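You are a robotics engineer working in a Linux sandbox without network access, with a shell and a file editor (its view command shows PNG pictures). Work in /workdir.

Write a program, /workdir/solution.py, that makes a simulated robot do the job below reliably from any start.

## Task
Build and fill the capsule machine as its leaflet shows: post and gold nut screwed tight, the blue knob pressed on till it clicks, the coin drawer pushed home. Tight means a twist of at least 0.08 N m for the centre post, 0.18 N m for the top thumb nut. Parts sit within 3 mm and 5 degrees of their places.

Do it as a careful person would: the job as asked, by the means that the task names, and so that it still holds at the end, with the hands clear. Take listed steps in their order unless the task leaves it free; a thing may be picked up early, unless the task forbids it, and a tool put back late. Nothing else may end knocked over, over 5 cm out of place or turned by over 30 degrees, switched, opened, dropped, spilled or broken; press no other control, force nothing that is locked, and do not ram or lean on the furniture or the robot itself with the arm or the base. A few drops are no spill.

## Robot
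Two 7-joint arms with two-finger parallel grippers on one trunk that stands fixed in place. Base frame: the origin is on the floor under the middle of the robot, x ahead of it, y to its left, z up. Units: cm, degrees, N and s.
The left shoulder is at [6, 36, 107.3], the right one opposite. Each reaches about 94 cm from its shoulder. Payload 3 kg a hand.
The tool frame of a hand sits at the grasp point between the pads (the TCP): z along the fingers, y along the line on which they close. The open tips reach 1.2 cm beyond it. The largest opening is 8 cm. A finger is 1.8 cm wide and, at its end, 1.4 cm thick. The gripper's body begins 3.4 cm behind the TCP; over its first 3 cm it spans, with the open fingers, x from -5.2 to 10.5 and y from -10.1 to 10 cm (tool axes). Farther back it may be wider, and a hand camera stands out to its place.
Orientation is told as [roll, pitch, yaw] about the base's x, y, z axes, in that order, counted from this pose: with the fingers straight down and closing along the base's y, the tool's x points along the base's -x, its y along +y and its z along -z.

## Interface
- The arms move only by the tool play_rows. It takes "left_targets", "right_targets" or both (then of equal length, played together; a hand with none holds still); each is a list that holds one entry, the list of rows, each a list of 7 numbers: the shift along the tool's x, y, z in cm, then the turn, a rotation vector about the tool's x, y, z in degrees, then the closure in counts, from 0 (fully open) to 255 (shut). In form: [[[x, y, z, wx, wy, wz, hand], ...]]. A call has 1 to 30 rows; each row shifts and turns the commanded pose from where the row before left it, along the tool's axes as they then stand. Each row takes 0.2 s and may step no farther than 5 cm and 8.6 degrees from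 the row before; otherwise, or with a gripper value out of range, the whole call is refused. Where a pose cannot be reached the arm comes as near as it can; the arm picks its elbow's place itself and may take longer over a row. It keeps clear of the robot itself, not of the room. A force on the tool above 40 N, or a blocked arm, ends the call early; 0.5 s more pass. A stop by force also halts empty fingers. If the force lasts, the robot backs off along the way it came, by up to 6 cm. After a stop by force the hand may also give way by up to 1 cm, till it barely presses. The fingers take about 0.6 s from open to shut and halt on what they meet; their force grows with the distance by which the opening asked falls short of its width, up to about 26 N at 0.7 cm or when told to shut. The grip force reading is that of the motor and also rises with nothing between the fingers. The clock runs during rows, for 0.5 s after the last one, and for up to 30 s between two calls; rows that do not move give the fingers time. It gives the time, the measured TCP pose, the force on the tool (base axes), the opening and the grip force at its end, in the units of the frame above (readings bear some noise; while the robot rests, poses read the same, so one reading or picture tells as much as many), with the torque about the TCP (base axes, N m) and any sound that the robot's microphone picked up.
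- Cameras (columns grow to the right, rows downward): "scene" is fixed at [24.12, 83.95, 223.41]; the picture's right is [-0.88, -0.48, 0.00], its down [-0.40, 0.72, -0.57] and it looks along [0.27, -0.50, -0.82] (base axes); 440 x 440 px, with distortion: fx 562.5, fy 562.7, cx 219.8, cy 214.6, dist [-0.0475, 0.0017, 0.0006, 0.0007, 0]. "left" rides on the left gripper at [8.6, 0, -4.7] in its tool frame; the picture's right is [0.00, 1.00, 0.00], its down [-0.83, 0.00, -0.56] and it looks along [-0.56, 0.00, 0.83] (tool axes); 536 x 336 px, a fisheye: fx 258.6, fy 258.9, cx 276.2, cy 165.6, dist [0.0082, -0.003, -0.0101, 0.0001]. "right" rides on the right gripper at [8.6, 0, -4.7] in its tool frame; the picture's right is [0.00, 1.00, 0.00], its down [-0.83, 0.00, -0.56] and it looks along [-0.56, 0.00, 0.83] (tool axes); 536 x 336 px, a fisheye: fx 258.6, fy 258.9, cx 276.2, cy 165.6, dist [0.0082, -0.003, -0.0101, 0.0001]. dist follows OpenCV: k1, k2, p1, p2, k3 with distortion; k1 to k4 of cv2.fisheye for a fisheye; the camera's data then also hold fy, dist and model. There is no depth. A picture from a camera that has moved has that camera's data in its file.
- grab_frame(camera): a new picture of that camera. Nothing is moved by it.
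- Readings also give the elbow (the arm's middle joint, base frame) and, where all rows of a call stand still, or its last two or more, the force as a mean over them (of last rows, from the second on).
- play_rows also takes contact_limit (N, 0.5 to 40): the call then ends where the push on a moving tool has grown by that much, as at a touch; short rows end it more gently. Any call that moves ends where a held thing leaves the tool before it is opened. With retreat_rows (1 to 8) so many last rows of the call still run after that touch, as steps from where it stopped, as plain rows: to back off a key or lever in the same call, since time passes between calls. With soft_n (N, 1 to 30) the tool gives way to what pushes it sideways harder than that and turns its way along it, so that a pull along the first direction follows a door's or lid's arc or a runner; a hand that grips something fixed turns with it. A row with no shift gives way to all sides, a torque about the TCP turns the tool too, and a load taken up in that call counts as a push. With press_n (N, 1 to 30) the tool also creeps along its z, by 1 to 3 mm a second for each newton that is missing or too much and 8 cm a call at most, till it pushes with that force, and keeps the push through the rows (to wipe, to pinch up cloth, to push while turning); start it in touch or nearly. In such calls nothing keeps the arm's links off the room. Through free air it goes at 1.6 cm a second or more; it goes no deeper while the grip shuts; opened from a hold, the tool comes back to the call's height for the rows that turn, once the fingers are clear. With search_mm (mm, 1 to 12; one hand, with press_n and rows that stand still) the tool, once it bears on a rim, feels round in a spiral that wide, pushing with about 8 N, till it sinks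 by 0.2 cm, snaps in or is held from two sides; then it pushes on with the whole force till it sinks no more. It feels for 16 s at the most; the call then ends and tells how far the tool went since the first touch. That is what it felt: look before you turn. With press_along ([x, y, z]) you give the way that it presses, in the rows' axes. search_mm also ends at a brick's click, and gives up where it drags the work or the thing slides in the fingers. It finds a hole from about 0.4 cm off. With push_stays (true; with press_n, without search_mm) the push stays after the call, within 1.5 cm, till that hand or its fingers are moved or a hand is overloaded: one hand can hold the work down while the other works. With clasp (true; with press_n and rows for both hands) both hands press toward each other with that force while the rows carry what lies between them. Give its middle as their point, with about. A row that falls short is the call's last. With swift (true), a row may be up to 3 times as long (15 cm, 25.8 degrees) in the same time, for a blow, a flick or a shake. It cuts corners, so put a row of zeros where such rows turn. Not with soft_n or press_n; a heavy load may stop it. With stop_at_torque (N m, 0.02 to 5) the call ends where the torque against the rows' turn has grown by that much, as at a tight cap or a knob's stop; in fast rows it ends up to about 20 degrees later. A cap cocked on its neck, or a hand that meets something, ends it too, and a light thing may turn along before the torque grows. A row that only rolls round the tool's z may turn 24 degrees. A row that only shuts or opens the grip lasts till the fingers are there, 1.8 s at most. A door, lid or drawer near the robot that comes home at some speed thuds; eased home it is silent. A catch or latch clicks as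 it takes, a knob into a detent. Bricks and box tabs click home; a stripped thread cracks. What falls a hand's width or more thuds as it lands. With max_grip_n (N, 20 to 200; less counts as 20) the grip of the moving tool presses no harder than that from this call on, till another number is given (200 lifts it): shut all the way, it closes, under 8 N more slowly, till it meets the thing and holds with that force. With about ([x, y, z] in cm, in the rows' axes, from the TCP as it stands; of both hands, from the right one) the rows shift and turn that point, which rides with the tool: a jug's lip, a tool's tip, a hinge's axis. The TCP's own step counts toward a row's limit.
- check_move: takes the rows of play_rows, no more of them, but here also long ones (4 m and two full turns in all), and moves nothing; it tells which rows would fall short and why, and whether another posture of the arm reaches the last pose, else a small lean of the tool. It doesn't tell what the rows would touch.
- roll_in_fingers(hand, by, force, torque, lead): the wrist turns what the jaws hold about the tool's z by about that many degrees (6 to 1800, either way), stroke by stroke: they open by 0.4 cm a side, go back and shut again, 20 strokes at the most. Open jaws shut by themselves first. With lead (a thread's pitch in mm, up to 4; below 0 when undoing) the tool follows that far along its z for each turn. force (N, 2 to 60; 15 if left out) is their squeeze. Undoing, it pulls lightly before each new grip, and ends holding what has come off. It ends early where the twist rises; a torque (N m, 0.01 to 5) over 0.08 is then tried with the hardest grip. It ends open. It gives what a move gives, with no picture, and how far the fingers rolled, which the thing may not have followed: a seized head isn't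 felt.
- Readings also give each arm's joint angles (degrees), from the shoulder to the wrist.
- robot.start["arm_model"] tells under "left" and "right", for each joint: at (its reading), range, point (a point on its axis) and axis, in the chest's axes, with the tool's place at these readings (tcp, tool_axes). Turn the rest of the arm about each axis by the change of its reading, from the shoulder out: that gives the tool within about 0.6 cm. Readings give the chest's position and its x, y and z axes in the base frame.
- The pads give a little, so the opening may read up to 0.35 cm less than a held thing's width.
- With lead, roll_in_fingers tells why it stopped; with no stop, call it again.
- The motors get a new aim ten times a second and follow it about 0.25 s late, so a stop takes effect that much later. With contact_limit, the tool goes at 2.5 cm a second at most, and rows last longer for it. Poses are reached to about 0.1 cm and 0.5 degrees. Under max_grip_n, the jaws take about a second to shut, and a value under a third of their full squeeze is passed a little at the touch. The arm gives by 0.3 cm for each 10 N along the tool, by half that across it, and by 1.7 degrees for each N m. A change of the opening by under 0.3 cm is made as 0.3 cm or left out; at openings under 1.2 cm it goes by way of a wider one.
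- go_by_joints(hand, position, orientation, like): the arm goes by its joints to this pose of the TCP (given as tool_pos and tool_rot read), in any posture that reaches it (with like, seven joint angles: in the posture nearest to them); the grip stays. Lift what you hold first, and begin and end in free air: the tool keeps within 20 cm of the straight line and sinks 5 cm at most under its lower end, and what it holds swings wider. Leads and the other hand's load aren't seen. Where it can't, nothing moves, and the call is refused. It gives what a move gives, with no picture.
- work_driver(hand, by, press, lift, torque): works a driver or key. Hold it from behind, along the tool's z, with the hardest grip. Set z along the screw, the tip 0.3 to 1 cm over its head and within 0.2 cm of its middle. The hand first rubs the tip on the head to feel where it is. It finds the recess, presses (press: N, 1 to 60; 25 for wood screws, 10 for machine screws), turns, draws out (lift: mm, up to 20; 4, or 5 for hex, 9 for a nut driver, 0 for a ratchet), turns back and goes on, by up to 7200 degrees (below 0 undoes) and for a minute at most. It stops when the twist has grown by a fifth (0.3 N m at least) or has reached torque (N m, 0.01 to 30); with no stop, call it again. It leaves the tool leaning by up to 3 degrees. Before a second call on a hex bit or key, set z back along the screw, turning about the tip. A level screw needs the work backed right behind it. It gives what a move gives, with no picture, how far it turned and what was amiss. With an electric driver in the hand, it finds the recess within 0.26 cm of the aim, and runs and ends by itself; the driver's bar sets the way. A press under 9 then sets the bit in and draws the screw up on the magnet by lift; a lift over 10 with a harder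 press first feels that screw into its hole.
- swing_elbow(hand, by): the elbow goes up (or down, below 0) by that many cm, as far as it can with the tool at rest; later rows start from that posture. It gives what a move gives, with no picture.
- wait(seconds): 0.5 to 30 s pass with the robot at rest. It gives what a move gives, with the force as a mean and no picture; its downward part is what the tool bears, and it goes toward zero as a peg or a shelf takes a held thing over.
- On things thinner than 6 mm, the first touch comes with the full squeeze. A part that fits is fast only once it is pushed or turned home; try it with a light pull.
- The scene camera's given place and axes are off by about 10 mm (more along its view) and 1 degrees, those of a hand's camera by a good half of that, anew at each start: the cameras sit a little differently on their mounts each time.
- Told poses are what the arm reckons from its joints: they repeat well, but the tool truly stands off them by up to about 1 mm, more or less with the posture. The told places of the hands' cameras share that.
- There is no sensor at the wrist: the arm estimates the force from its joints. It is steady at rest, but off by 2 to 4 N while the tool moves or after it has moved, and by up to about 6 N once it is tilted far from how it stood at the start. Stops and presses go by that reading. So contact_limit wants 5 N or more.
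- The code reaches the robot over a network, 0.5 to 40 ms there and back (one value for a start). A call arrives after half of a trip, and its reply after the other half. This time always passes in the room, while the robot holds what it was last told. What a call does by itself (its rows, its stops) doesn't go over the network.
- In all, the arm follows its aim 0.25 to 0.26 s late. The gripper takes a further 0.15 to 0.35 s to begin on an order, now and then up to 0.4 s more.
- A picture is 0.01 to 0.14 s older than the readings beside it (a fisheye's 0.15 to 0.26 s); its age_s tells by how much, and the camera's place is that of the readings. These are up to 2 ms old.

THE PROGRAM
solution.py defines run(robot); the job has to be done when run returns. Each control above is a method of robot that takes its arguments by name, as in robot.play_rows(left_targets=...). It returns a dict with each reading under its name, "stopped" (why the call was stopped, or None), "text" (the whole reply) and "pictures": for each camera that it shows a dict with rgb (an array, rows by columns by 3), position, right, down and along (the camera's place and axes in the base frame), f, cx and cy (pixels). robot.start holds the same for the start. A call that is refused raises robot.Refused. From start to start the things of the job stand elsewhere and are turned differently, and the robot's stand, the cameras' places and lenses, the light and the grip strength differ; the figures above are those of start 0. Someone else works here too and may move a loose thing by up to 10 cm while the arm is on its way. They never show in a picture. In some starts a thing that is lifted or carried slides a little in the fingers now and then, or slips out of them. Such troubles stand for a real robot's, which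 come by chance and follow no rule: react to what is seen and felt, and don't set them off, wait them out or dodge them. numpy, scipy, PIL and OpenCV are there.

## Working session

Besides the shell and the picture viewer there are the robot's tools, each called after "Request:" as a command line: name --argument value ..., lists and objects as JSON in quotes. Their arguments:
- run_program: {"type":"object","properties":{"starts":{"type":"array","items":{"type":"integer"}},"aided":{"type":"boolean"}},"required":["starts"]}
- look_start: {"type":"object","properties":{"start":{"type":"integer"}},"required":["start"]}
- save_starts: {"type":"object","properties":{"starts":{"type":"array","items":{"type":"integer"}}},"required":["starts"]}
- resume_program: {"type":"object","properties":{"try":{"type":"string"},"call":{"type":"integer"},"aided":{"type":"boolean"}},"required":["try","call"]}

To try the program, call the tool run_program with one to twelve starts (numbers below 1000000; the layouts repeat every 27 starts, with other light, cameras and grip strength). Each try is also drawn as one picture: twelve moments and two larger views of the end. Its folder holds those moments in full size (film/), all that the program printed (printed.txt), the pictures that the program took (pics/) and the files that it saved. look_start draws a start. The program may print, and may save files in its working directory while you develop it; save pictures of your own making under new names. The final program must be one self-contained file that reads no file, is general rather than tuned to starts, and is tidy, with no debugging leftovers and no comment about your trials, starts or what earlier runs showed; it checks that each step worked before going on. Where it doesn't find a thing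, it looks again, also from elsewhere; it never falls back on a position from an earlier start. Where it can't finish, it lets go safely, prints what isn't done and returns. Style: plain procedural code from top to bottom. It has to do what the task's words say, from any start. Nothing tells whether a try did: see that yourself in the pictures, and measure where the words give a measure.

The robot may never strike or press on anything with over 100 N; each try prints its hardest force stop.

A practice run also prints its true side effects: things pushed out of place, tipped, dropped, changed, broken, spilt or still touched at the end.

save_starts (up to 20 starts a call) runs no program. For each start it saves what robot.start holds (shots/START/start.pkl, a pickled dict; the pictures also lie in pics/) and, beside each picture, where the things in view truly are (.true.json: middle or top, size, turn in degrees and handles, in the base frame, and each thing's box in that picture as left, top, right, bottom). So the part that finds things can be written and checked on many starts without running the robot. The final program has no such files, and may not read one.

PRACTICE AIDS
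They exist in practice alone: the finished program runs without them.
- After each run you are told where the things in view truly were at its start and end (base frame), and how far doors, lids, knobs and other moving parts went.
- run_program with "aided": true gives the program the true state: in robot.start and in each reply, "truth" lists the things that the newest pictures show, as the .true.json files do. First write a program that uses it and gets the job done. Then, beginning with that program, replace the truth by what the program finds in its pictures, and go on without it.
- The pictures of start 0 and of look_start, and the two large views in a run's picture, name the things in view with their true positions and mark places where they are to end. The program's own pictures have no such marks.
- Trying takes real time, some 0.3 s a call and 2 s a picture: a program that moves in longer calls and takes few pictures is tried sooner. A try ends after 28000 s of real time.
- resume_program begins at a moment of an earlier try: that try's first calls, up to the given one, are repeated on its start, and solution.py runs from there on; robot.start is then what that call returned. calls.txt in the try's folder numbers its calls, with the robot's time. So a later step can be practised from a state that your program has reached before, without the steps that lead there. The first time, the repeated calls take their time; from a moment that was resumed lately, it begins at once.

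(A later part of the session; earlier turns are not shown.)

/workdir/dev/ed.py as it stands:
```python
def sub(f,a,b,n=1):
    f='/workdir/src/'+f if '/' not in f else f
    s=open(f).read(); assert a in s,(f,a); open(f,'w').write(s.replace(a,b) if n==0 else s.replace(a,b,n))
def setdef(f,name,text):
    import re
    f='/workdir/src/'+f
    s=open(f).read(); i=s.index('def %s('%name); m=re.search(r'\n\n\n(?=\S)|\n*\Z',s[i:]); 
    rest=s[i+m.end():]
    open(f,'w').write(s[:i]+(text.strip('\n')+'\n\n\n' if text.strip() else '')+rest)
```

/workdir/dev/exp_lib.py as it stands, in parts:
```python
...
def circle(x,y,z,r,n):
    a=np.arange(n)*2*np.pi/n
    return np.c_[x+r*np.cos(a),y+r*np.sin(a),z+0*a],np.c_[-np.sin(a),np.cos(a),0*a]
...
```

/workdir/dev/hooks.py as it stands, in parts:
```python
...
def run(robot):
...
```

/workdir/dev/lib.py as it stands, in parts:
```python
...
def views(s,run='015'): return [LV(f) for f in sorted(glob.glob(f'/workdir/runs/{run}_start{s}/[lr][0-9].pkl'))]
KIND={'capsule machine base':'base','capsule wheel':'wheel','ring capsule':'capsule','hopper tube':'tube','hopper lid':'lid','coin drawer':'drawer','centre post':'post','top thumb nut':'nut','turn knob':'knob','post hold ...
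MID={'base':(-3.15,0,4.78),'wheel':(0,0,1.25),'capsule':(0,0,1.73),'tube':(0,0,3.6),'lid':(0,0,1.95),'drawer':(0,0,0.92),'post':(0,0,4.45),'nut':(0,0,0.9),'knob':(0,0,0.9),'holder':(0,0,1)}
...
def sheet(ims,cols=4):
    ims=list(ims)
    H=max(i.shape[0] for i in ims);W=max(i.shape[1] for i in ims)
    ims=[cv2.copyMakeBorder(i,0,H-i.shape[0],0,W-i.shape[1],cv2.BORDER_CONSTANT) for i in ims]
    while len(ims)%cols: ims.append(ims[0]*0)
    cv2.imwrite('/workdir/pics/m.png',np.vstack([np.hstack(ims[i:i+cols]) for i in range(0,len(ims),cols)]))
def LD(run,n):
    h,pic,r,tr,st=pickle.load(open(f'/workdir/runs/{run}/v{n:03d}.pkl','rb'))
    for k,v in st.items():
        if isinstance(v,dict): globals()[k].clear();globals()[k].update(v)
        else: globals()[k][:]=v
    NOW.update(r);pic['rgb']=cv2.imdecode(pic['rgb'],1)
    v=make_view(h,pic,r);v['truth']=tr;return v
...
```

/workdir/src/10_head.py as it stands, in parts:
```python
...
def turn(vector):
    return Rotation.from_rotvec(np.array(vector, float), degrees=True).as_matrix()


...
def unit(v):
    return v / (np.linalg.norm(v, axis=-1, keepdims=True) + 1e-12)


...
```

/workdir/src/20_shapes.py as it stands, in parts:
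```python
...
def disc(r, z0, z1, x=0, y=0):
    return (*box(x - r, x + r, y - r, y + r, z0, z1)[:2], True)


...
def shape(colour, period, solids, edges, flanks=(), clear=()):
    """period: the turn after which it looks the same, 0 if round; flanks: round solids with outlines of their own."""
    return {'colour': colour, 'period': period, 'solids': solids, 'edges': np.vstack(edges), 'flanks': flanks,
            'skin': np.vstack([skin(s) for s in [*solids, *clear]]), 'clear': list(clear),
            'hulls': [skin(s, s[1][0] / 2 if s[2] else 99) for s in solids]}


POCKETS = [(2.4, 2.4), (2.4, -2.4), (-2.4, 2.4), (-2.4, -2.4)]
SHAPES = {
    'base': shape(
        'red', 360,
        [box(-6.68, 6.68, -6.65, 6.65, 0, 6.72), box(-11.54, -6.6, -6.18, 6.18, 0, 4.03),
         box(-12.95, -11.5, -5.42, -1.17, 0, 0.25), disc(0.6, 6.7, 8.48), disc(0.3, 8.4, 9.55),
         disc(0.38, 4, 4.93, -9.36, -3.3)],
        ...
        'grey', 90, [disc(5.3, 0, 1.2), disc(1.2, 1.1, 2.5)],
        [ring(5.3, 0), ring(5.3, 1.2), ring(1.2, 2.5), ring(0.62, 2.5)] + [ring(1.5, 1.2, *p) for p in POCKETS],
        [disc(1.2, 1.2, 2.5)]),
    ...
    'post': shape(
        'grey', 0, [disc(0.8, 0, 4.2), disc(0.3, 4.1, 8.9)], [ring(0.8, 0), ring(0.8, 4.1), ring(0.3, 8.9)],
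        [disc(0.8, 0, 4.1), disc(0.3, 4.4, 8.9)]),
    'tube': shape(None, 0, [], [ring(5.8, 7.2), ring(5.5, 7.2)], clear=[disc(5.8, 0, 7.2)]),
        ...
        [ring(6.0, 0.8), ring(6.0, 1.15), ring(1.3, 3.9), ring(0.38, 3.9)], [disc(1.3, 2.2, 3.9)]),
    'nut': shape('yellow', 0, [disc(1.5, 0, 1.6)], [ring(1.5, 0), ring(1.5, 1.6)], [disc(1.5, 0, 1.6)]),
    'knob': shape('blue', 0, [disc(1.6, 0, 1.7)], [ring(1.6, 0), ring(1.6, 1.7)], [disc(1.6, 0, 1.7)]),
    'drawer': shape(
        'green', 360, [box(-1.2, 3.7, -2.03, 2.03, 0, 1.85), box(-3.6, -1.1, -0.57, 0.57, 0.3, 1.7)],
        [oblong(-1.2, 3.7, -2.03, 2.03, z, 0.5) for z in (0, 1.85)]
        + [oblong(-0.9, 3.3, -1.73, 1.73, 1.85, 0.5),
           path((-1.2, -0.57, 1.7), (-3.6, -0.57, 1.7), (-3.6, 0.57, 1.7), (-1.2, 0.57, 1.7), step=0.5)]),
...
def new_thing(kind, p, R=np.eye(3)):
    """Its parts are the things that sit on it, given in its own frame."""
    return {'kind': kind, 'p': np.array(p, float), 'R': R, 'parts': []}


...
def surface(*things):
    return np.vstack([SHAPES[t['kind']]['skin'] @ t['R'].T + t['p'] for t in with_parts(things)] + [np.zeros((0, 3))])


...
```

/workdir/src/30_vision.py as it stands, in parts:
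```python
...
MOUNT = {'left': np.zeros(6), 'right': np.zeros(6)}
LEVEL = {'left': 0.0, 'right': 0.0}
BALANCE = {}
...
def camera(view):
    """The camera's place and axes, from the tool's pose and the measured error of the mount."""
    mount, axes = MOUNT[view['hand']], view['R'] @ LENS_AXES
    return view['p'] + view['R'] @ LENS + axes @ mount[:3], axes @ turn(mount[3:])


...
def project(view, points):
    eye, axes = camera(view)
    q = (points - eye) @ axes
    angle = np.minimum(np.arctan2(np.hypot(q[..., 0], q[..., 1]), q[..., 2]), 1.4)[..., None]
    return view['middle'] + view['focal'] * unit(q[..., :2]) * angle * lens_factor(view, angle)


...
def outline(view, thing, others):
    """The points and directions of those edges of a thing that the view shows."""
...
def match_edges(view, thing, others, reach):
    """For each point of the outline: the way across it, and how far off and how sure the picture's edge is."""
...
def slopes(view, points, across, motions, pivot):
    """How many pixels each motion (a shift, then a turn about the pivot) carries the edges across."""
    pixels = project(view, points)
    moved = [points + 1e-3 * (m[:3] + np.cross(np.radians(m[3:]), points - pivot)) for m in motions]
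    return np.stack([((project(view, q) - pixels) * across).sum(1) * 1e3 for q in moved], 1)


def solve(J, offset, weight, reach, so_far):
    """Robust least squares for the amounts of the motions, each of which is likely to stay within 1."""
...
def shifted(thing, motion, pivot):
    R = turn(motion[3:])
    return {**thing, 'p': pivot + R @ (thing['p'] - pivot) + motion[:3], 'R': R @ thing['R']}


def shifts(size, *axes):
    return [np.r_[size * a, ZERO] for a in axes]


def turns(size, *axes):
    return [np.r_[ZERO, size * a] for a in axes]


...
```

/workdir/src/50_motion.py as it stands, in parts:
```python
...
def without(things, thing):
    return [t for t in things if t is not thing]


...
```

```bash
cd /workdir; cat dev/hooks.py dev/lib.py dev/mk.sh dev/lg.sh dev/emb.py dev/r1.py; ls runs; ls dev
```

```text
# ================================================================ DEV HOOKS
import pickle, copy, time, traceback
np.set_printoptions(precision=2, suppress=True, linewidth=200)
_LOG = open('log.txt', 'w'); _N = [0]; _CALLS = [0]; _TRUTH = {}; _DEPTH = [0]
_KIND = {'capsule machine base': 'base', 'capsule wheel': 'wheel', 'ring capsule': 'capsule', 'hopper tube': 'tube', 'hopper lid': 'lid', 'coin drawer': 'drawer', 'centre post': 'post', 'top thumb nut': 'nut', 'turn knob': 'knob', 'post holder': 'holder'}
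_MID = {'base': (-3.15, 0, 4.78), 'wheel': (0, 0, 1.25), 'capsule': (0, 0, 1.73), 'tube': (0, 0, 3.6), 'lid': (0, 0, 1.95), 'drawer': (0, 0, 0.92), 'post': (0, 0, 4.45), 'nut': (0, 0, 0.9), 'knob': (0, 0, 0.9), 'holder': (0, 0, 1)}
def _log(*a):
    print('%6.1f #%d' % (NOW.get('t', 0), _CALLS[0]), *a, file=_LOG, flush=True)
def _err(t):
    c = [u for u in _TRUTH.get('l') or [] if _KIND.get(u['name']) == t['kind']]
    if not c: return ''
    mid = t['p'] + t['R'] @ _MID[t['kind']]
    u = min(c, key=lambda u: np.linalg.norm(mid - u['centre'])); per = SHAPES[t['kind']]['period']
    return 'err %s%s%s' % (mid - u['centre'], ' dyaw %.0f' % wrap(heading(t['R'][:, 0]) - u['yaw'] - 90, per) if per else '', ' tilt %.0f/%s' % (lean(t), u['tilt']) if u['tilt'] or lean(t) > 0.7 else '')
def _state():
    return copy.deepcopy(dict(MOUNT=MOUNT, LEVEL=LEVEL, BALANCE=BALANCE, CLOSURE=CLOSURE, HELD=HELD, THINGS=THINGS, LOST=LOST))
class _Robot:
    def __init__(s, r): s.r = r; s.start = r.start
    def __getattr__(s, name):
        def f(**k):
            _CALLS[0] += 1
            r = getattr(s.r, name)(**k)
            if name == 'grab_frame':
                _TRUTH['l'] = r.get('truth'); h = k['camera']; pic = dict(r['pictures'][h]); _N[0] += 1
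                pic['rgb'] = cv2.imencode('.png', pic['rgb'])[1]
                pickle.dump((h, pic, {a: b for a, b in NOW.items() if a != 'pictures'}, r.get('truth'), _state()), open('v%03d.pkl' % _N[0], 'wb'))
                _log('   look', _N[0], h, pose(h)[0], *(['held', _err(placed(HELD[h], *pose(h)))] if h in HELD else []))
            elif name == 'check_move':
                if 'every row is in reach' not in r['text']: _log('   check', r['text'][:200].replace('\n', ' | '))
            elif name != 'wait':
                h = k.get('hand') or ('left' if 'left_targets' in k else 'right')
                extra = [l[:110] for l in r['text'].split('\n') if not l.startswith(('t:', 'left_', 'right_', 'chest', 'stops so')) and 'joints allow' not in l]
                opts = {a: b for a, b in k.items() if 'targets' not in a and a not in ('hand', 'press_along')}
                if extra or opts or _TRUTH.get('verbose'): _log('   ', name[:4], h, opts, r[h + '_tool_pos'], 'F', r[h + '_ft_force'], 'M', r[h + '_moment'], 'w', r[h + '_width'], *extra)
            return r
        return f
def _wrap(name, show=None, before=None):
    g = globals().get(name)
    if not g: return
    def f(*a, **k):
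        if before: before(*a, **k)
        t0 = time.process_time()
        try:
            r = g(*a, **k)
        except (Setback, Unfinished) as e:
            if not getattr(e, 'told', 0): _log('!!', type(e).__name__, 'in', name, e); e.told = 1
            raise
        if show: show(r, *a, cpu=time.process_time() - t0)
        return r
    globals()[name] = f
def _step(name):
    def b(*a, **k):
        _log('==', name, *[x for x in a[1:] if isinstance(x, (str, int, float))])
        pickle.dump({**_state(), 'CLUTTER': CLUTTER}, open('state%d.pkl' % _CALLS[0], 'wb'))
    _wrap(name, before=b)
for _n in 'survey draw_base_near seat_part screw_post screw_nut press_knob push_drawer look_around recover final_check'.split(): _step(_n)
_wrap('calibrate', lambda r, b, v, *a, cpu: _log('  calib', v[0]['hand'], '%.2f' % r['support'], _err(r), MOUNT[v[0]['hand']]))
_wrap('take_stock', lambda r, v, cpu: _log('  stock cpu %.1f' % cpu, 'LOST', [t['kind'] for t in LOST], [(t['kind'], t['p'][:2].round(1).tolist()) for t in THINGS]))
_wrap('refit', lambda r, v, t, cpu: _log('     refit', t['kind'], 'sup %.2f seen %d match %.2f' % (r['support'], r['seen'], r['match']), 'moved', r['p'] - t['p'], _err(r)) if t is _TRUTH.get('target') or r['match'] < 0.5 or t['kind'] == 'tube' else 0)
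_wrap('locate', lambda r, *a, cpu: r or _log('  !locate False'), lambda robot, v, t: _TRUTH.update(target=t))
def _plan(r, robot, t, g, cpu):
    if not r: return _log('  !plan none', t['kind'], t['p'])
    p, R = holding(r[1], t)
    _log('  plan', t['kind'], t['p'], r[0], 'yaw %.0f tilt %.0f room %.1f cpu %.1f' % (wrap(heading(R[:, 1]) - 90), np.degrees(np.arcsin(-R[2, 0])), r[1]['room'], cpu))
_wrap('plan_grip', _plan)
_wrap('take', lambda r, robot, t, h, *a, cpu: r and _log('  held w %.2f' % NOW[h + '_width'], 'off', HELD[h]['p'] - a[0]['p'], _err(placed(HELD[h], *pose(h)))))
_wrap('check_hold', lambda r, v, cpu: r or _log('  !slid', _err(placed(HELD[v['hand']], *pose(v['hand'])))))
_wrap('bring_over_seat', lambda r, robot, h, cpu: _log('  over seat', r['p'], 'yaw %.0f' % wrap(heading(pose(h)[1][:, 1]) - 90)))
_wrap('lower', lambda r, robot, h, s, *a, cpu: _log('  lowered; short', short_of(h, s)))
def _left(r, robot, h, seat, cpu):
    b = [u for u in _TRUTH.get('l') or [] if 'base' in u['name']]
    _log('  seated', seat['kind'], _err(on_machine(seat)), '| base', _err(first('base')))
_wrap('leave_seated', _left)
_wrap('twist_on_hand', lambda r, robot, h, cpu: _log('    twist %.3f' % r, 'yaw %.1f' % wrap(heading(pose(h)[1][:, 1]) - 90), 'w', NOW[h + '_width'], 'F', NOW[h + '_ft_force']))
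_wrap('tighten', lambda r, robot, h, *a, cpu: (look(robot, h), _log('  tight; base', _err(first('base')))))
for _n in 'travel settle play grip_on_axle spin_down fetch'.split(): _wrap(_n)
_run = run
def run(robot):
    try:
        if 'RESUME' in globals():
            NOW.update(robot.start); st = pickle.load(open(RESUME, 'rb'))
            for k, v in st.items():
                if isinstance(v, dict): globals()[k].update(v)
                else: globals()[k][:] = v
            resumed(_Robot(robot))
        else:
            _run(_Robot(robot))
        _log('END')
    except Exception:
        _log('CRASH', traceback.format_exc()[-900:])
import glob,pickle,sys,time
exec(''.join(open(f).read() for f in sorted(glob.glob('/workdir/src/[0-9]*.py'))))
np.set_printoptions(precision=2,suppress=True,linewidth=160)
def LV(path):
    pic,r,tr=pickle.load(open(path,'rb')); h='left' if path.split('/')[-1][0]=='l' else 'right'
    v=make_view(h,pic,r); v['truth']=tr; v['name']=path; return v
def views(s,run='015'): return [LV(f) for f in sorted(glob.glob(f'/workdir/runs/{run}_start{s}/[lr][0-9].pkl'))]
KIND={'capsule machine base':'base','capsule wheel':'wheel','ring capsule':'capsule','hopper tube':'tube','hopper lid':'lid','coin drawer':'drawer','centre post':'post','top thumb nut':'nut','turn knob':'knob','post holder':'holder'}
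MID={'base':(-3.15,0,4.78),'wheel':(0,0,1.25),'capsule':(0,0,1.73),'tube':(0,0,3.6),'lid':(0,0,1.95),'drawer':(0,0,0.92),'post':(0,0,4.45),'nut':(0,0,0.9),'knob':(0,0,0.9),'holder':(0,0,1)}
def truth_things(lists,flat=True):
    seen={}
    for l in lists:
        for t in l or []:
            if t['name'] in KIND: seen[(t['name'],tuple(t['centre']))]=t
    out=[]
    for t in seen.values():
        k=KIND[t['name']];R=turn((t['yaw']+90)*Z);p=np.array(t['centre'])-R@MID[k]
        if flat: p[2]=74.5 if k=='post' else 74
        out.append(new_thing(k,p,R))
    return out
def draw(v,things,size=480,others=None,full=False,pad=10):
    uv=np.vstack([project(v,outline(v,t,things if others is None else others)[0]) for t in things]+[np.zeros((0,2))])
    if full or not len(uv): c=np.array([268,168.]);s=size/536;H=int(336*s)
    else: c=(uv.min(0)+uv.max(0))/2;s=size/((uv.max(0)-uv.min(0)).max()+2*pad);H=size
    A=np.array([[-s,0,size/2+s*c[0]],[0,-s,H/2+s*c[1]]])
    im=cv2.warpAffine(v['rgb'],A,(size,H),flags=cv2.INTER_CUBIC).clip(0,255).astype(np.uint8)[...,::-1].copy()
    col=(255,0,255) if things and things[0]['kind']=='drawer' else (0,255,0)
    for q in uv@A[:,:2].T+A[:,2]: cv2.circle(im,tuple(np.round(q*16).astype(int)),16,col,-1,cv2.LINE_AA,4)
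    return im
def sheet(ims,cols=4):
    ims=list(ims)
    H=max(i.shape[0] for i in ims);W=max(i.shape[1] for i in ims)
    ims=[cv2.copyMakeBorder(i,0,H-i.shape[0],0,W-i.shape[1],cv2.BORDER_CONSTANT) for i in ims]
    while len(ims)%cols: ims.append(ims[0]*0)
    cv2.imwrite('/workdir/pics/m.png',np.vstack([np.hstack(ims[i:i+cols]) for i in range(0,len(ims),cols)]))
def LD(run,n):
    h,pic,r,tr,st=pickle.load(open(f'/workdir/runs/{run}/v{n:03d}.pkl','rb'))
    for k,v in st.items():
        if isinstance(v,dict): globals()[k].clear();globals()[k].update(v)
        else: globals()[k][:]=v
    NOW.update(r);pic['rgb']=cv2.imdecode(pic['rgb'],1)
    v=make_view(h,pic,r);v['truth']=tr;return v
def tr(v,k): return [(t['centre'],t['yaw'],t['tilt']) for t in v['truth'] if KIND.get(t['name'])==k]
#!/bin/sh
cd /workdir; cat src/[0-9]*.py > solution.py
[ "$1" = final ] || cat dev/hooks.py $1 >> solution.py
python3 -c "import ast;ast.parse(open('/workdir/solution.py').read())" && wc -l solution.py
#!/bin/sh
sed -E "s/(left|right) joints allow a turn about the tool's z of: \[[^]]*\]//; s/stopped in row [0-9]+ \((left|right) hand\): the force on the tool changed.*/CONTACT/; s/ M \[[^]]*\]//; s/the (left|right) tool went since the first touch/went/; s/stopped in row [0-9]+ \((left|right) hand\)://" "$1" | grep -vE "play (left|right) \{\} \[[^]]*\] F \[[^]]*\] w [0-9.]+ *$" | grep -vE "contact_limit.: 8\} \[[^]]*\] F \[[^]]*\] w [0-9.]+ *$" | grep -v "seen 0 " | cut -c1-${2:-170}
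# embeds a state file into a resume script
import sys,base64,zlib,pickle,numpy as np
st=pickle.load(open(sys.argv[1],'rb'))
st['CLUTTER']=[c.astype(np.float16)[::2] for c in st['CLUTTER']]
print("import base64,zlib\nopen('resume.pkl','wb').write(zlib.decompress(base64.b64decode(%r)));RESUME='resume.pkl'"%base64.b64encode(zlib.compress(pickle.dumps(st))).decode())
import os
def _T(robot,*ks):
    t=robot.r.grab_frame(camera='scene')['truth']+robot.r.grab_frame(camera='right')['truth']
    _log('TRUTH',{(u['name'][-6:],*u['centre'],u['yaw'],u['tilt']) for u in t if _KIND.get(u['name']) in ks})
def resumed(robot):
    CLOSURE['right']=112;CLOSURE['left']=int(255*(1-NOW['left_width']/8))
    seated('nut')['p'][2] = 16.4
    hand = grip_on_axle(robot, 'nut', 2.9, 1.35, [0], 0)
    _T(robot,'nut','base','post')
    for t in (0.15,0.19,0.22,0.25,0.28,0.32,0.38):
        call(robot,'roll_in_fingers',hand=hand,by=50,force=60,torque=t,lead=1)
        _T(robot,'nut','base','post')
    CLOSURE[hand] = int(255 * (1 - NOW[hand + '_width'] / 8))
    rise(robot,hand,5)
    _TRUTH['verbose']=1
    press_knob(robot);_T(robot,'knob','base')
    push_drawer(robot);_T(robot,'drawer','base')
002_start0
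003_start0
004_start0
005_start0
006_start0
007_start0
008_start0
009_start0
010_start0
011_start0
012_start0
013_start0
014_start0
015_start1
015_start10
015_start11
015_start12
015_start2
015_start3
015_start4
015_start5
015_start6
015_start7
015_start8
015_start9
016_start1
016_start12
017_start1
base.py
base1.pkl
base2.pkl
cal.pkl
e1.py
ed.py
emb.py
exp_lib.py
g1.py
g2.py
g3.py
geo.py
hooks.py
hv.py
lg.sh
lib.py
mk.sh
mont.py
mounts.pkl
r1.py
t1.py
t2.py
t3.py
t4.py
t5.py
t6.py
t7.py
truth.py
undef.py
```

View /workdir/start0/pics/000_scene.png

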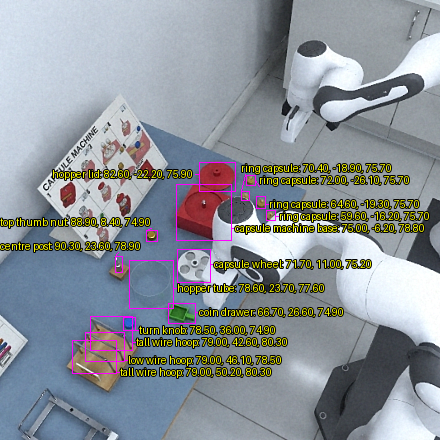

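```bash
cd /workdir; dev/lg.sh runs/016_start1/log.txt 150 | grep -E "==|look|held|seated|plan|calib" | head -150 | cut -c1-140
```

```text
   0.0 #0 == survey
   7.8 #6    look 1 right [66.06 -9.65 92.96]
  12.9 #10    look 2 right [73.65 -1.34 93.2 ]
  18.6 #15    look 3 right [74.01 -6.16 92.44]
  22.9 #18    look 4 right [77.31 -9.63 93.18]
  28.9 #23    look 5 right [73.07 -3.86 93.25]
  28.9 #23   calib right 0.91 err [-0.05 -0.04 -0.16] dyaw -1 [-0.54 -0.67  0.88 -0.83 -0.5   0.79]
  33.4 #27    look 6 right [ 79.99 -19.97  96.  ]
  38.0 #32    look 7 right [ 63.99 -19.99  96.02]
  38.0 #32   calib right 0.91 err [-0.05 -0.04 -0.17] dyaw -0 [-0.63 -0.62  0.88 -0.69 -0.25  0.38]
  51.2 #39    look 8 left [66.79  1.07 93.  ]
  55.5 #42    look 9 left [69.64 -5.57 93.23]
  59.9 #45    look 10 left [71.93 -1.86 92.35]
  65.6 #50    look 11 left [73.96  1.94 93.19]
  72.3 #55    look 12 left [70.74 -3.86 93.04]
  72.3 #55   calib left 0.90 err [ 0.07  0.14 -0.07] dyaw -0 [ 0.29 -0.27 -0.36 -0.45  0.21  0.39]
  79.3 #60    look 13 left [80.04 13.93 96.04]
  84.0 #65    look 14 left [78.   30.02 96.04]
  88.6 #70    look 15 left [63.97 21.98 95.97]
  88.6 #70   calib left 0.88 err [ 0.07  0.14 -0.08] dyaw -0 [ 0.32 -0.22 -0.36 -0.33  0.16  0.54]
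  88.6 #70 == look_around
  88.6 #70 == draw_base_near
 102.7 #73   plan base [80.11 -5.35 74.  ] right yaw 27 tilt 10 room 2.0 cpu 1.8
 110.4 #79    look 16 right [80.1  -5.3  88.73]
 113.3 #82    look 17 right [80.08 -5.37 99.  ]
 113.3 #82 == look_around
 113.3 #82 == seat_part wheel
 121.2 #85   plan wheel [66.34 12.96 74.  ] left yaw -98 tilt -0 room 2.0 cpu 3.6
 129.6 #91    look 18 left [66.33 13.02 83.5 ]
 134.2 #96    look 19 left [66.39 13.07 76.54]
 138.4 #101    look 20 left [66.34 12.88 76.59]
 138.4 #101   held w 2.16 off [0.03 0.   0.04] err [ 0.03  0.   -0.05] dyaw 1
 142.6 #105    look 21 left [71.12 -2.39 87.58] held err [0.02 0.04 0.04] dyaw 1
 154.3 #113    look 22 left [71.17 -2.38 87.61]
 154.3 #113   seated wheel err [-0.02  0.07  0.05] dyaw 1 | base err [ 0.05  0.08 -0.02] dyaw 1
 154.3 #113 == seat_part capsule
 169.8 #116   plan capsule [ 59.08 -11.21  74.  ] right yaw 75 tilt -0 room 2.0 cpu 9.8
 176.7 #121    look 23 right [ 59.05 -11.21  83.47]
 181.3 #126    look 24 right [ 59.05 -11.15  76.52]
 185.5 #131    look 25 right [ 59.2  -10.99  76.41]
 185.5 #131   held w 2.65 off [-0.06  0.   -0.04] err [ 0.01  0.26 -0.07]
 191.8 #137    look 26 right [68.46 -4.33 86.62] held err [ 0.2   0.1  -0.06]
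 202.9 #144    look 27 right [68.45 -4.27 87.8 ]
 202.9 #144   seated capsule err [ 0.03 -0.03  0.03] | base err [-0.1  -0.05 -0.02] dyaw 0
 202.9 #144 == seat_part capsule
 202.9 #145   plan capsule [ 62.94 -21.88  74.  ] right yaw -0 tilt -0 room 2.0 cpu 4.5
 212.5 #150    look 28 right [ 62.98 -21.89  83.44]
 217.2 #155    look 29 right [ 62.97 -21.94  76.44]
 221.3 #160    look 30 right [ 63.3  -21.8   76.41]
 221.3 #160   held w 2.65 off [ 0.23  0.   -0.04] err [ 0.08 -0.   -0.07]
 227.7 #166    look 31 right [73.26 -5.27 86.63] held err [ 0.08 -0.14 -0.05]
 232.3 #172    look 32 right [73.43 -5.2  86.45] held err [-0.01 -0.02  0.11] tilt 0/1
 258.1 #180    look 33 right [73.3  -4.96 87.5 ]
 258.1 #180   seated capsule err [-0.02 -0.27  0.03] | base err [-0.11 -0.26 -0.02] dyaw -1
 258.1 #180 == seat_part capsule
 258.1 #181   plan capsule [ 72.62 -18.46  74.  ] right yaw 120 tilt -0 room 2.0 cpu 4.3
 271.6 #187    look 34 right [ 72.61 -18.4   83.4 ]
 276.2 #192    look 35 right [ 72.58 -18.27  76.44]
 280.4 #197    look 36 right [ 72.54 -18.38  76.46]
 280.4 #197   held w 2.60 off [-0.05  0.    0.01] err [-0.2   0.16 -0.07]
 286.7 #203    look 37 right [69.04  0.25 86.64] held err [-0.09  0.2   0.01]
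 291.2 #209    look 38 right [69.07  0.48 86.51] held err [-0.02  0.03  0.07] tilt 0/1
 299.1 #216    look 39 right [69.13  0.53 87.85]
 299.1 #216   seated capsule err [-0.09 -0.03  0.03] | base err [-0.04 -0.11 -0.02] dyaw -0
 299.1 #216 == seat_part capsule
 299.1 #217   plan capsule [ 72.91 -26.26  74.  ] right yaw 0 tilt -0 room 2.0 cpu 2.3
 309.6 #223    look 40 right [ 72.92 -26.27  83.44]
 313.7 #227    look 41 right [ 72.93 -26.21  76.38]
 318.0 #232    look 42 right [ 73.03 -26.16  76.5 ]
 318.0 #232   held w 2.62 off [-0.05  0.    0.05] err [ 0.18 -0.04  0.03]
 324.6 #238    look 43 right [73.8  -0.25 86.75] held err [ 0.12  0.09 -0.02]
 334.4 #245    look 44 right [73.96 -0.05 87.84]
 334.4 #245   seated capsule err [ 0.07 -0.02  0.03] | base err [ 0.06  0.01 -0.02] dyaw -0
 334.4 #245 == seat_part post
 341.6 #249   plan post [77.51 34.34 74.5 ] left yaw 75 tilt -0 room 2.0 cpu 2.1
 349.0 #255    look 45 left [77.43 34.39 89.6 ]
 353.6 #260    look 46 left [77.6  34.45 82.61]
 357.3 #265    look 47 left [77.5  34.51 82.61]
 357.3 #265   held w 0.53 off [-0.17  0.    0.01] err [0.05 0.42 0.05]
 364.7 #271    look 48 left [71.1  -2.24 92.97] held err [0.3  0.21 0.01]
 374.8 #279    look 49 left [71.22 -1.97 95.95]
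 374.8 #279   seated post err [0.08 0.07 0.  ] | base err [ 0.15  0.08 -0.02] dyaw -0
 374.8 #279 == screw_post
 384.7 #285    look 50 right [71.15 -2.1  93.99]
 551.2 #294 == draw_base_near
 559.1 #301    look 51 right [70.98 -2.26 89.8 ]
 620.0 #366    look 52 right [71.09 -2.34 85.72]
 621.3 #367 == seat_part tube
 633.6 #370   plan tube [83.76 21.   74.  ] left yaw -165 tilt -45 room 2.0 cpu 6.5
 643.6 #376    look 53 left [82.24 26.45 87.59]
 648.5 #381    look 54 left [82.3  26.49 80.62]
 652.1 #386    look 55 left [82.19 26.39 80.6 ]
 652.1 #386   held w 0.34 off [0.13 0.   0.15] err [0.02 0.09 0.  ]
 659.0 #392    look 56 left [71.72  3.35 99.63] held err [0.05 0.   0.04]
 664.0 #398    look 57 left [71.79  3.5  88.77] held err [0.04 0.07 0.04] tilt 0/1
 670.9 #405    look 58 left [71.64  3.52 91.58]
 670.9 #405   seated tube err [0.03 0.05 0.  ] | base err [ 0.    0.16 -0.02] dyaw 1
 670.9 #405 == seat_part lid
 681.4 #409   plan lid [ 83.28 -22.1   74.  ] right yaw 0 tilt 10 room 2.0 cpu 2.6
 688.4 #415    look 59 right [ 83.28 -22.1   84.56]
 693.0 #420    look 60 right [ 83.31 -22.15  77.59]
 696.5 #424    look 61 right [ 83.28 -22.06  77.55]
 696.5 #424   held w 2.50 off [-0.01  0.    0.  ] err [-0.01 -0.07 -0.05]
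 703.4 #430    look 62 right [71.05 -2.11 96.47] held err [-0.03 -0.01 -0.03]
 712.1 #437    look 63 right [71.03 -2.33 94.89]
 712.1 #437   seated lid err [-0.08 -0.03  0.  ] | base err [-0.11 -0.03 -0.02] dyaw 1
 712.1 #437 == seat_part nut
 718.8 #441   plan nut [81.49  9.11 74.  ] left yaw -75 tilt 20 room 2.0 cpu 1.9
 726.6 #447    look 64 left [81.53  9.09 82.54]
 731.4 #452    look 65 left [81.5   9.   75.51]
 734.3 #456    look 66 left [81.53  8.92 75.56]
 734.3 #456   held w 2.94 off [-0.15  0.    0.06] err [ 0.07 -0.23 -0.  ]
 740.8 #462    look 67 left [70.97 -2.22 94.33] held err [ 0.09 -0.27 -0.03] tilt 1/1
 745.1 #468    look 68 left [71.17 -2.31 94.18] held err [ 0.05 -0.07  0.09] tilt 0/4
 750.5 #473    look 69 left [71.13 -2.31 97.49]
 750.5 #473   seated nut err [0.04 0.06 0.  ] | base err [ 0.01  0.05 -0.02] dyaw -0
 750.5 #473 == screw_nut
 763.2 #483    look 70 right [71.1  -2.21 96.21]
 945.9 #497    look 71 right [70.98 -2.31 95.79]
```

```bash
cd /workdir; cat > dev/ba.py <<'EOF'
exec(open('/workdir/dev/lib.py').read())
import scipy.sparse as sp, scipy.sparse.linalg as spl
def truth_list(v):
    out=[]
    for t in v['truth'] or []:
        if t['name'] not in KIND: continue
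        k=KIND[t['name']];R=turn((t['yaw']+90)*Z);p=np.array(t['centre'])-R@MID[k]
        on=abs(p[2]-(74.5 if k=='post' else 74))<0.12
        if on: p[2]=74.5 if k=='post' else 74
        out.append({**new_thing(k,p,R),'key':(k,tuple(t['centre']),t['yaw']),'on':on,'tilt':t['tilt']})
    return out
def load(run,ns):
    vs=[]
    for n in ns:
        BALANCE.clear()
        v=LD(run,n); v['p']=v['p']-LEVEL[v['hand']]*Z; v['run']=run.split('_')[1]; v['n']=n; v['things']=truth_list(v); v['mount0']=MOUNT[v['hand']].copy(); v['level0']=LEVEL[v['hand']]
        vs.append(v)
    return vs
def bundle(vs,kinds,reaches,mounts,groups=None,sig_view=(0.04,0.08),verbose=True):
    """groups: function(kind, local points, local dirs)-> list of (name, per-point local displacement)"""
    P={}
    val=lambda k,n: P.setdefault(k,np.zeros(n))
    for reach in reaches:
        cols={};prior=[];cur=[];rows=[];offs=[];ws=[];info=[]
        def col(k,sig):
            if k not in cols:
                cols[k]=len(prior);prior.extend(sig);cur.extend(val(k,len(sig)))
            return cols[k]
        n0=0;I=[];Jx=[];V=[]
        for v in vs:
            mk=('m',v['run'],v['hand']);P.setdefault(mk,mounts[mk[1:]].copy());MOUNT[v['hand']]=P[mk]
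            vk=('v',v['run'],v['n'],id(v));d=val(vk,6);lk=('l',v['run'],v['hand'])
            w={**v,'p':v['p']+d[:3]+val(lk,3),'R':turn(d[3:])@v['R']};v['fit']=w
            ths=[shifted(t,np.r_[val(('t',v['run'],t['key']),4)[:3],0,0,val(('t',v['run'],t['key']),4)[3]],t['p']) for t in v['things']];v['ths']=ths
            eye,axes=camera(w)
            for t in ths:
                if t['kind'] not in kinds or t['tilt']>1 or np.linalg.norm(t['p']-eye)>45: continue
                pts,ac,off,wt=match_edges(w,t,without(ths,t),reach)
                if len(pts)<3: continue
                blocks=[(col(mk,[1,1,1,2,2,2]),-slopes(w,pts,ac,shifts(1,*axes.T)+turns(1,*axes.T),eye)),
                        (col(vk,[sig_view[0]]*3+[sig_view[1]]*3),-slopes(w,pts,ac,shifts(1,X,Y,Z)+turns(1,X,Y,Z),w['p'])),
                        (col(lk,[.1,.1,.1]),-slopes(w,pts,ac,shifts(1,X,Y,Z),w['p'])),
                        (col(('t',v['run'],t['key']),[.03,.03,.003 if t['on'] else .04,.3]),slopes(w,pts,ac,shifts(1,X,Y,Z)+turns(1,Z),t['p']))]
                for c,B in blocks:
                    for j in range(B.shape[1]): I.append(n0+np.arange(len(pts)));Jx.append(np.full(len(pts),c+j));V.append(B[:,j])
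                offs.append(off);ws.append(wt);info+= [(v,t,n0,len(pts),pts,ac)];n0+=len(pts)
        J=sp.csr_matrix((np.concatenate(V),(np.concatenate(I),np.concatenate(Jx))),shape=(n0,len(prior)))
        off=np.concatenate(offs);wt=np.concatenate(ws);pr=1/np.array(prior)**2;cur=np.array(cur);step=np.zeros(len(prior))
        for _ in range(6):
            ww=wt/(1+((J@step-off)/(0.25*reach))**2)/0.5
            step=spl.spsolve((J.T@sp.diags(ww)@J+sp.diags(pr)).tocsc(),J.T@(ww*off)-pr*cur)
        for k,c in cols.items(): P[k]=P[k]+step[c:c+len(P[k])]
        res=off-J@step
        if verbose: print(reach,n0,'med',np.median(np.abs(res[wt>.3])).round(3))
    return P,info,res,wt
EOF
cat > /tmp/b1.py <<'EOF'
exec(open('/workdir/dev/ba.py').read())
vs=load('016_start1',range(1,72))+load('017_start1',range(1,12)) if 0 else load('016_start1',range(1,72))
m={('start1',v['hand']):v['mount0'] for v in vs}
print({k:x for k,x in m.items()},LEVEL)
P,info,res,wt=bundle(vs,['base','wheel','lid','holder','tube'],(5,3,2,1.5,1.5),m)
for k in P:
    if k[0] in 'ml': print(k,P[k])
D=np.array([P[k] for k in P if k[0]=='v']);print(D.std(0))
EOF
time python3 /tmp/b1.py
```

```text
{('start1', 'right'): array([-0.63, -0.62,  0.88, -0.69, -0.25,  0.38]), ('start1', 'left'): array([ 0.32, -0.22, -0.36, -0.33,  0.16,  0.54])} {'left': np.float64(0.06006488329271065), 'right': np.float64(0.15111920053232097)}
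5 21461 med 0.324
3 21527 med 0.273
2 21528 med 0.261
1.5 21524 med 0.255
1.5 21526 med 0.254
('m', 'start1', 'right') [-0.64 -0.61  0.83 -0.71 -0.29  0.4 ]
('l', 'start1', 'right') [0.05 0.04 0.08]
('m', 'start1', 'left') [ 0.36 -0.25 -0.38 -0.4   0.06  0.57]
('l', 'start1', 'left') [-0.05 -0.1   0.04]
[0.02 0.02 0.03 0.05 0.04 0.03]
real	0m5.432s
user	0m5.348s
sys	0m0.284s
```

```bash
cd /workdir; cat > /tmp/b2.py <<'EOF'
exec(open('/workdir/dev/ba.py').read())
vs=load('016_start1',range(1,72))+load('017_start1',range(1,12))
m={('start1',v['hand']):v['mount0'] for v in vs}
P,info,res,wt=bundle(vs,['base','wheel','lid','holder','tube'],(5,3,2,1.5,1.5),m,verbose=False)
pickle.dump((vs,P),open('/tmp/ba1.pkl','wb'))
def crop(v,t,size=400,marks=()):
    w=v['fit'];MOUNT[v['hand']]=P[('m',v['run'],v['hand'])]
    uv=project(w,surface(t));c=(uv.min(0)+uv.max(0))/2;s=size/((uv.max(0)-uv.min(0)).max()+14)
    A=np.array([[-s,0,size/2+s*c[0]],[0,-s,size/2+s*c[1]]])
    im=cv2.warpAffine(v['rgb'],A,(size,size),flags=cv2.INTER_CUBIC);im=(im*1.3).clip(0,255).astype(np.uint8)[...,::-1].copy()
    for q in project(w,outline(w,t,[])[0])@A[:,:2].T+A[:,2]: cv2.circle(im,tuple(np.round(q*16).astype(int)),16,(255,0,255),-1,cv2.LINE_AA,4)
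    return im
ims=[]
for i,k in ((63,'nut'),(64,'nut'),(69,'nut'),(72,'knob'),(73,'knob'),(22,'capsule'),(23,'capsule'),(44,'post')):
    v=vs[i];t=min((t for t in v['ths'] if t['kind']==k),key=lambda t:np.linalg.norm(t['p']-v['p']));ims.append(crop(v,t))
sheet(ims)
EOF
python3 /tmp/b2.py
```

```text
Traceback (most recent call last):
  File "/tmp/b2.py", line 2, in <module>
    vs=load('016_start1',range(1,72))+load('017_start1',range(1,12))
                                      ~~~~^^^^^^^^^^^^^^^^^^^^^^^^^^
  File "<string>", line 16, in load
  File "<string>", line 37, in LD
FileNotFoundError: [Errno 2] No such file or directory: '/workdir/runs/017_start1/v011.pkl'
```

View /workdir/pics/m.png

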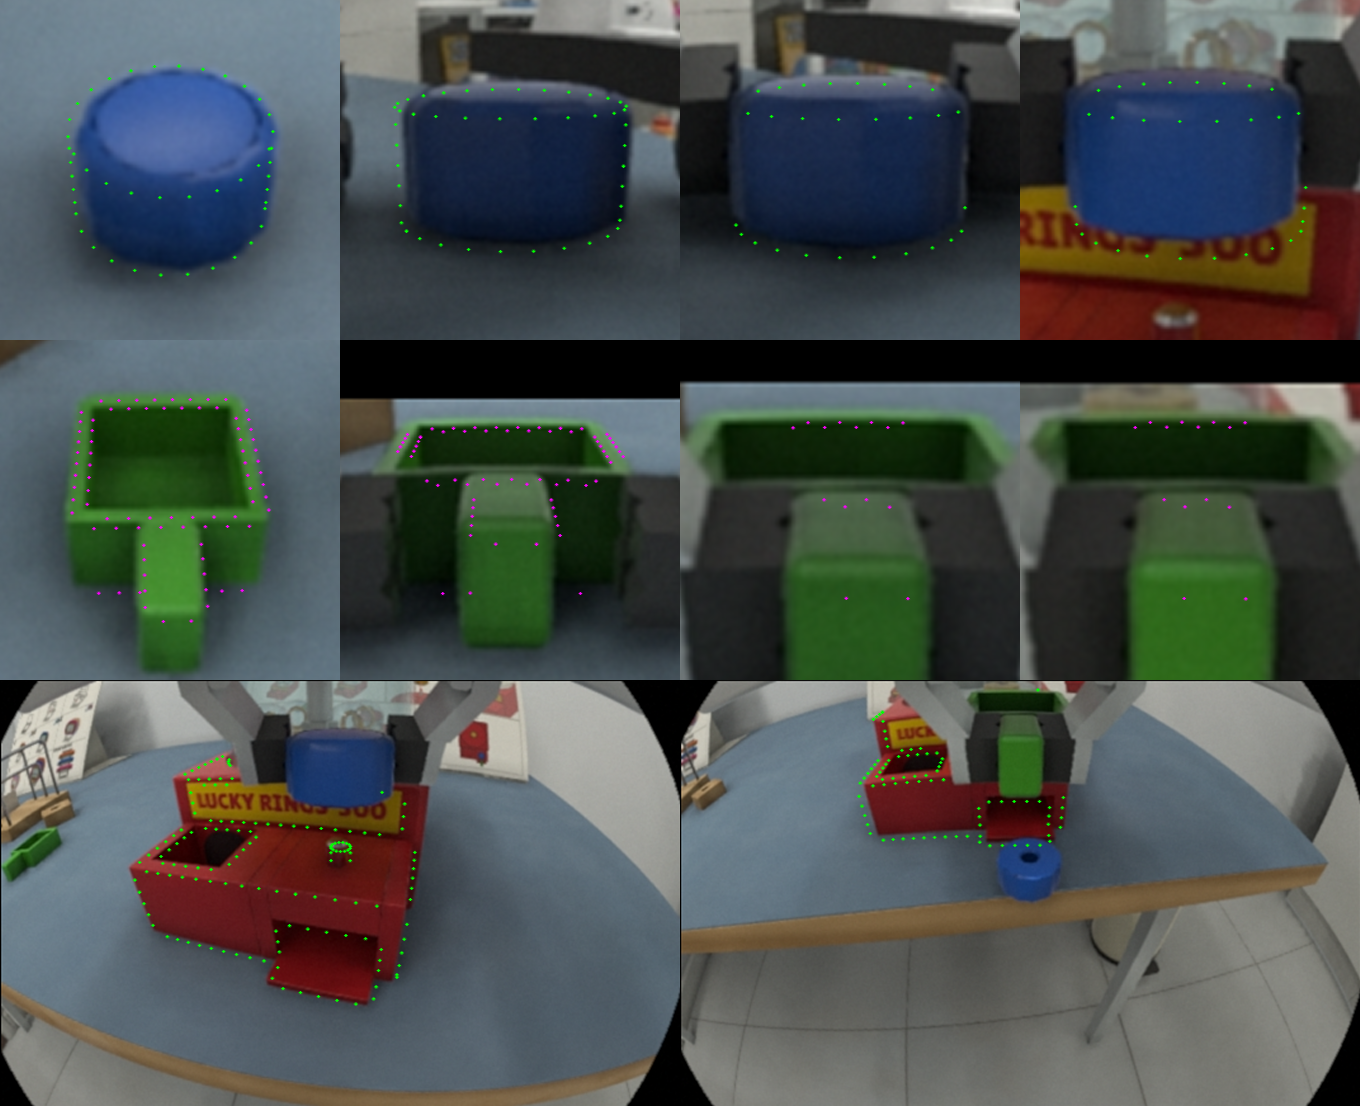

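```bash
cd /workdir; sed -i 's/range(1,12))/range(1,11))/' /tmp/b2.py; python3 /tmp/b2.py
```

```text
(no output)
```

View /workdir/pics/m.png

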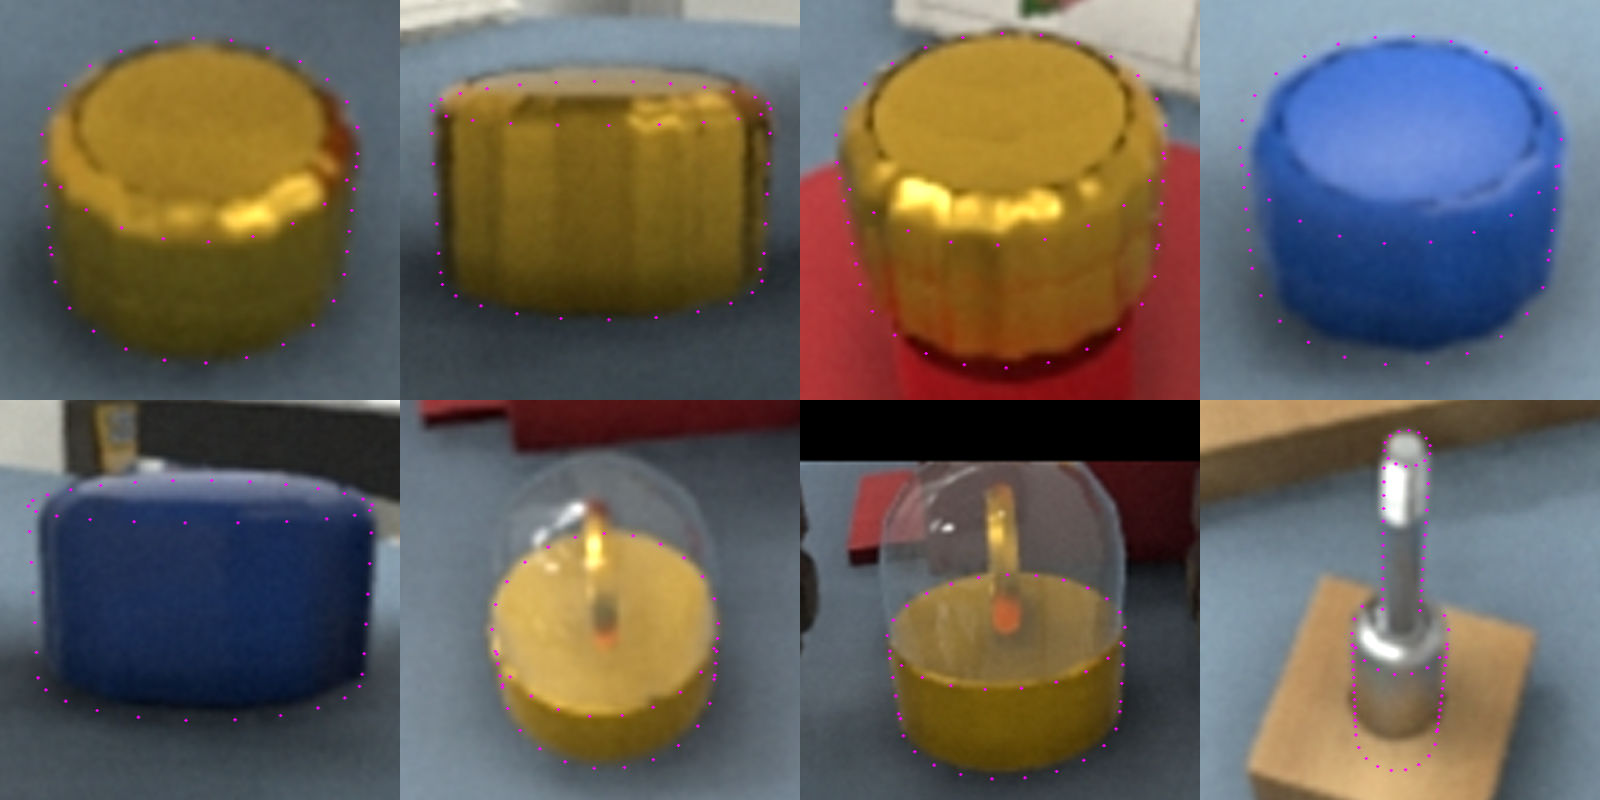

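```bash
cd /workdir; cat > dev/prim.py <<'EOF'
exec(open('/workdir/dev/ba.py').read())
PR={}
_ring,_line=ring,line
def ring(r,z,x=0,y=0):
    e=_ring(r,z,x,y)
    for q in e: PR[tuple(q.round(3)+0.0)]=(('ring',r,z) if (x,y)==(0,0) else ('ring',r,z,'off'),np.r_[unit(q[:2]-[x,y]),0],Z)
    return e
def line(a,b,step=0.8):
    e=_line(a,b,step);d=np.abs(e[0,3:]).argmax();n=[np.eye(3)[i] for i in range(3) if i!=d]
    for q in e: PR[tuple(q.round(3)+0.0)]=(('line',)+tuple('*' if i==d else float(round(q[i],2)) for i in range(3)),*n)
    return e
src=open('/workdir/src/20_shapes.py').read();exec(src[src.index('POCKETS ='):src.index('PALM =')]);line=_line
from scipy.spatial import cKDTree
def prim_report(info,res,wt,kinds,minw=6):
    acc={}
    for k in kinds:
        E=SHAPES[k]['edges'];tree=cKDTree(E[:,:3])
        for v,t,n0,n,pts,ac in info:
            if t['kind']!=k: continue
            MOUNT[v['hand']]=P[('m',v['run'],v['hand'])]
            w=v['fit'];q=(pts-t['p'])@t['R'];d,ix=tree.query(q);px=project(w,pts)
            pr=[]
            for qq,dd,i in zip(q,d,ix):
                if dd<1e-3: pr.append(PR[tuple(E[i].round(3)+0.0)])
                else:
                    f=min(SHAPES[k]['flanks'],key=lambda f:abs(np.hypot(*(qq-f[0])[:2])-f[1][0]))
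                    pr.append((('flank',float(f[1][0].round(2)),float(f[0][2].round(2))),np.r_[unit((qq-f[0])[:2]),0],Z))
            A=np.stack([((project(w,pts+1e-3*np.array([p[j] for p in pr])@t['R'].T)-px)*ac).sum(1)*1e3 for j in (1,2)],1)
            for p,a,r,ww in zip(pr,A,res[n0:n0+n],wt[n0:n0+n]): acc.setdefault((k,p[0]),[]).append((*a,r,ww))
    for key,l in acc.items():
        l=np.array(l);A,r,w=l[:,:2],l[:,2],l[:,3];s=np.zeros(2)
        if w.sum()<minw: print(key,'few',len(l));continue
        for _ in range(8):
            ww=w/(1+((A@s-r)/0.5)**2);s=np.linalg.solve((A.T*ww)@A+100*np.eye(2),(A.T*ww)@r)
        print(key[0],*key[1],' d',s.round(2),'n',len(l),'w %.2f agree %.2f'%(w.mean(),np.mean((np.abs(A@s-r)<0.6)&(w>.1))))
def survey_views(s):
    out=[]
    for v in views(s):
        v['run']='s%d'%s;v['n']=v['name'];v['things']=truth_list(v);out.append(v)
    return out
EOF
python3 - <<'EOF'
exec(open('/workdir/dev/ed.py').read())
f='/workdir/src/20_shapes.py'
sub(f,"""    'nut': shape('yellow', 0, [disc(1.5, 0, 1.6)], [ring(1.5, 0), ring(1.5, 1.6)], [disc(1.5, 0, 1.6)]),
    'knob': shape('blue', 0, [disc(1.6, 0, 1.7)], [ring(1.6, 0), ring(1.6, 1.7)], [disc(1.6, 0, 1.7)]),""",
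"""    'nut': shape(
        'yellow', 0, [disc(1.47, 0.05, 1.6), disc(1.28, 0, 1.8)], [ring(1.47, 0.05), ring(1.28, 1.8)],
        [disc(1.47, 0.1, 1.5)]),
    'knob': shape(
        'blue', 0, [disc(1.55, 0.2, 1.6), disc(1.33, 0, 1.8)], [ring(1.55, 0.2), ring(1.33, 1.8)],
        [disc(1.55, 0.25, 1.55)]),""")
sub(f,"[ring(0.8, 0), ring(0.8, 4.1), ring(0.3, 8.9)]","[ring(0.8, 0), ring(0.3, 8.9)]")
sub(f,"[disc(0.8, 0, 4.1), disc(0.3, 4.4, 8.9)]","[disc(0.8, 0.1, 3.9), disc(0.3, 4.4, 8.8)]")
sub(f,"ring(1.2, 2.5), ring(0.62, 2.5)]","ring(1.2, 2.5), ring(0.62, 2.5)]")
EOF
ls runs/016_start12 | tail -3; python3 -c "
import pickle;d=pickle.load(open('/workdir/dev/mounts.pkl','rb'));print(type(d),list(d.items())[:2] if hasattr(d,'items') else d[:2])"
```

```text
v053.pkl
v054.pkl
v055.pkl
<class 'dict'> [(1, {'left': array([ 0.39795224, -0.22013073, -0.33223565, -0.33859197, -0.02051085,
        0.50233374]), 'right': array([-0.62195482, -0.62578476,  0.86960367, -0.74214188, -0.30380943,
        0.34207098])}), (2, {'left': array([-0.1579103 ,  0.08976182,  0.92337789,  0.08549034, -0.62868373,
        0.23248506]), 'right': array([-0.43866967,  0.71088531,  0.36117083, -0.13733118,  0.34948321,
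        0.01447949])})]
```

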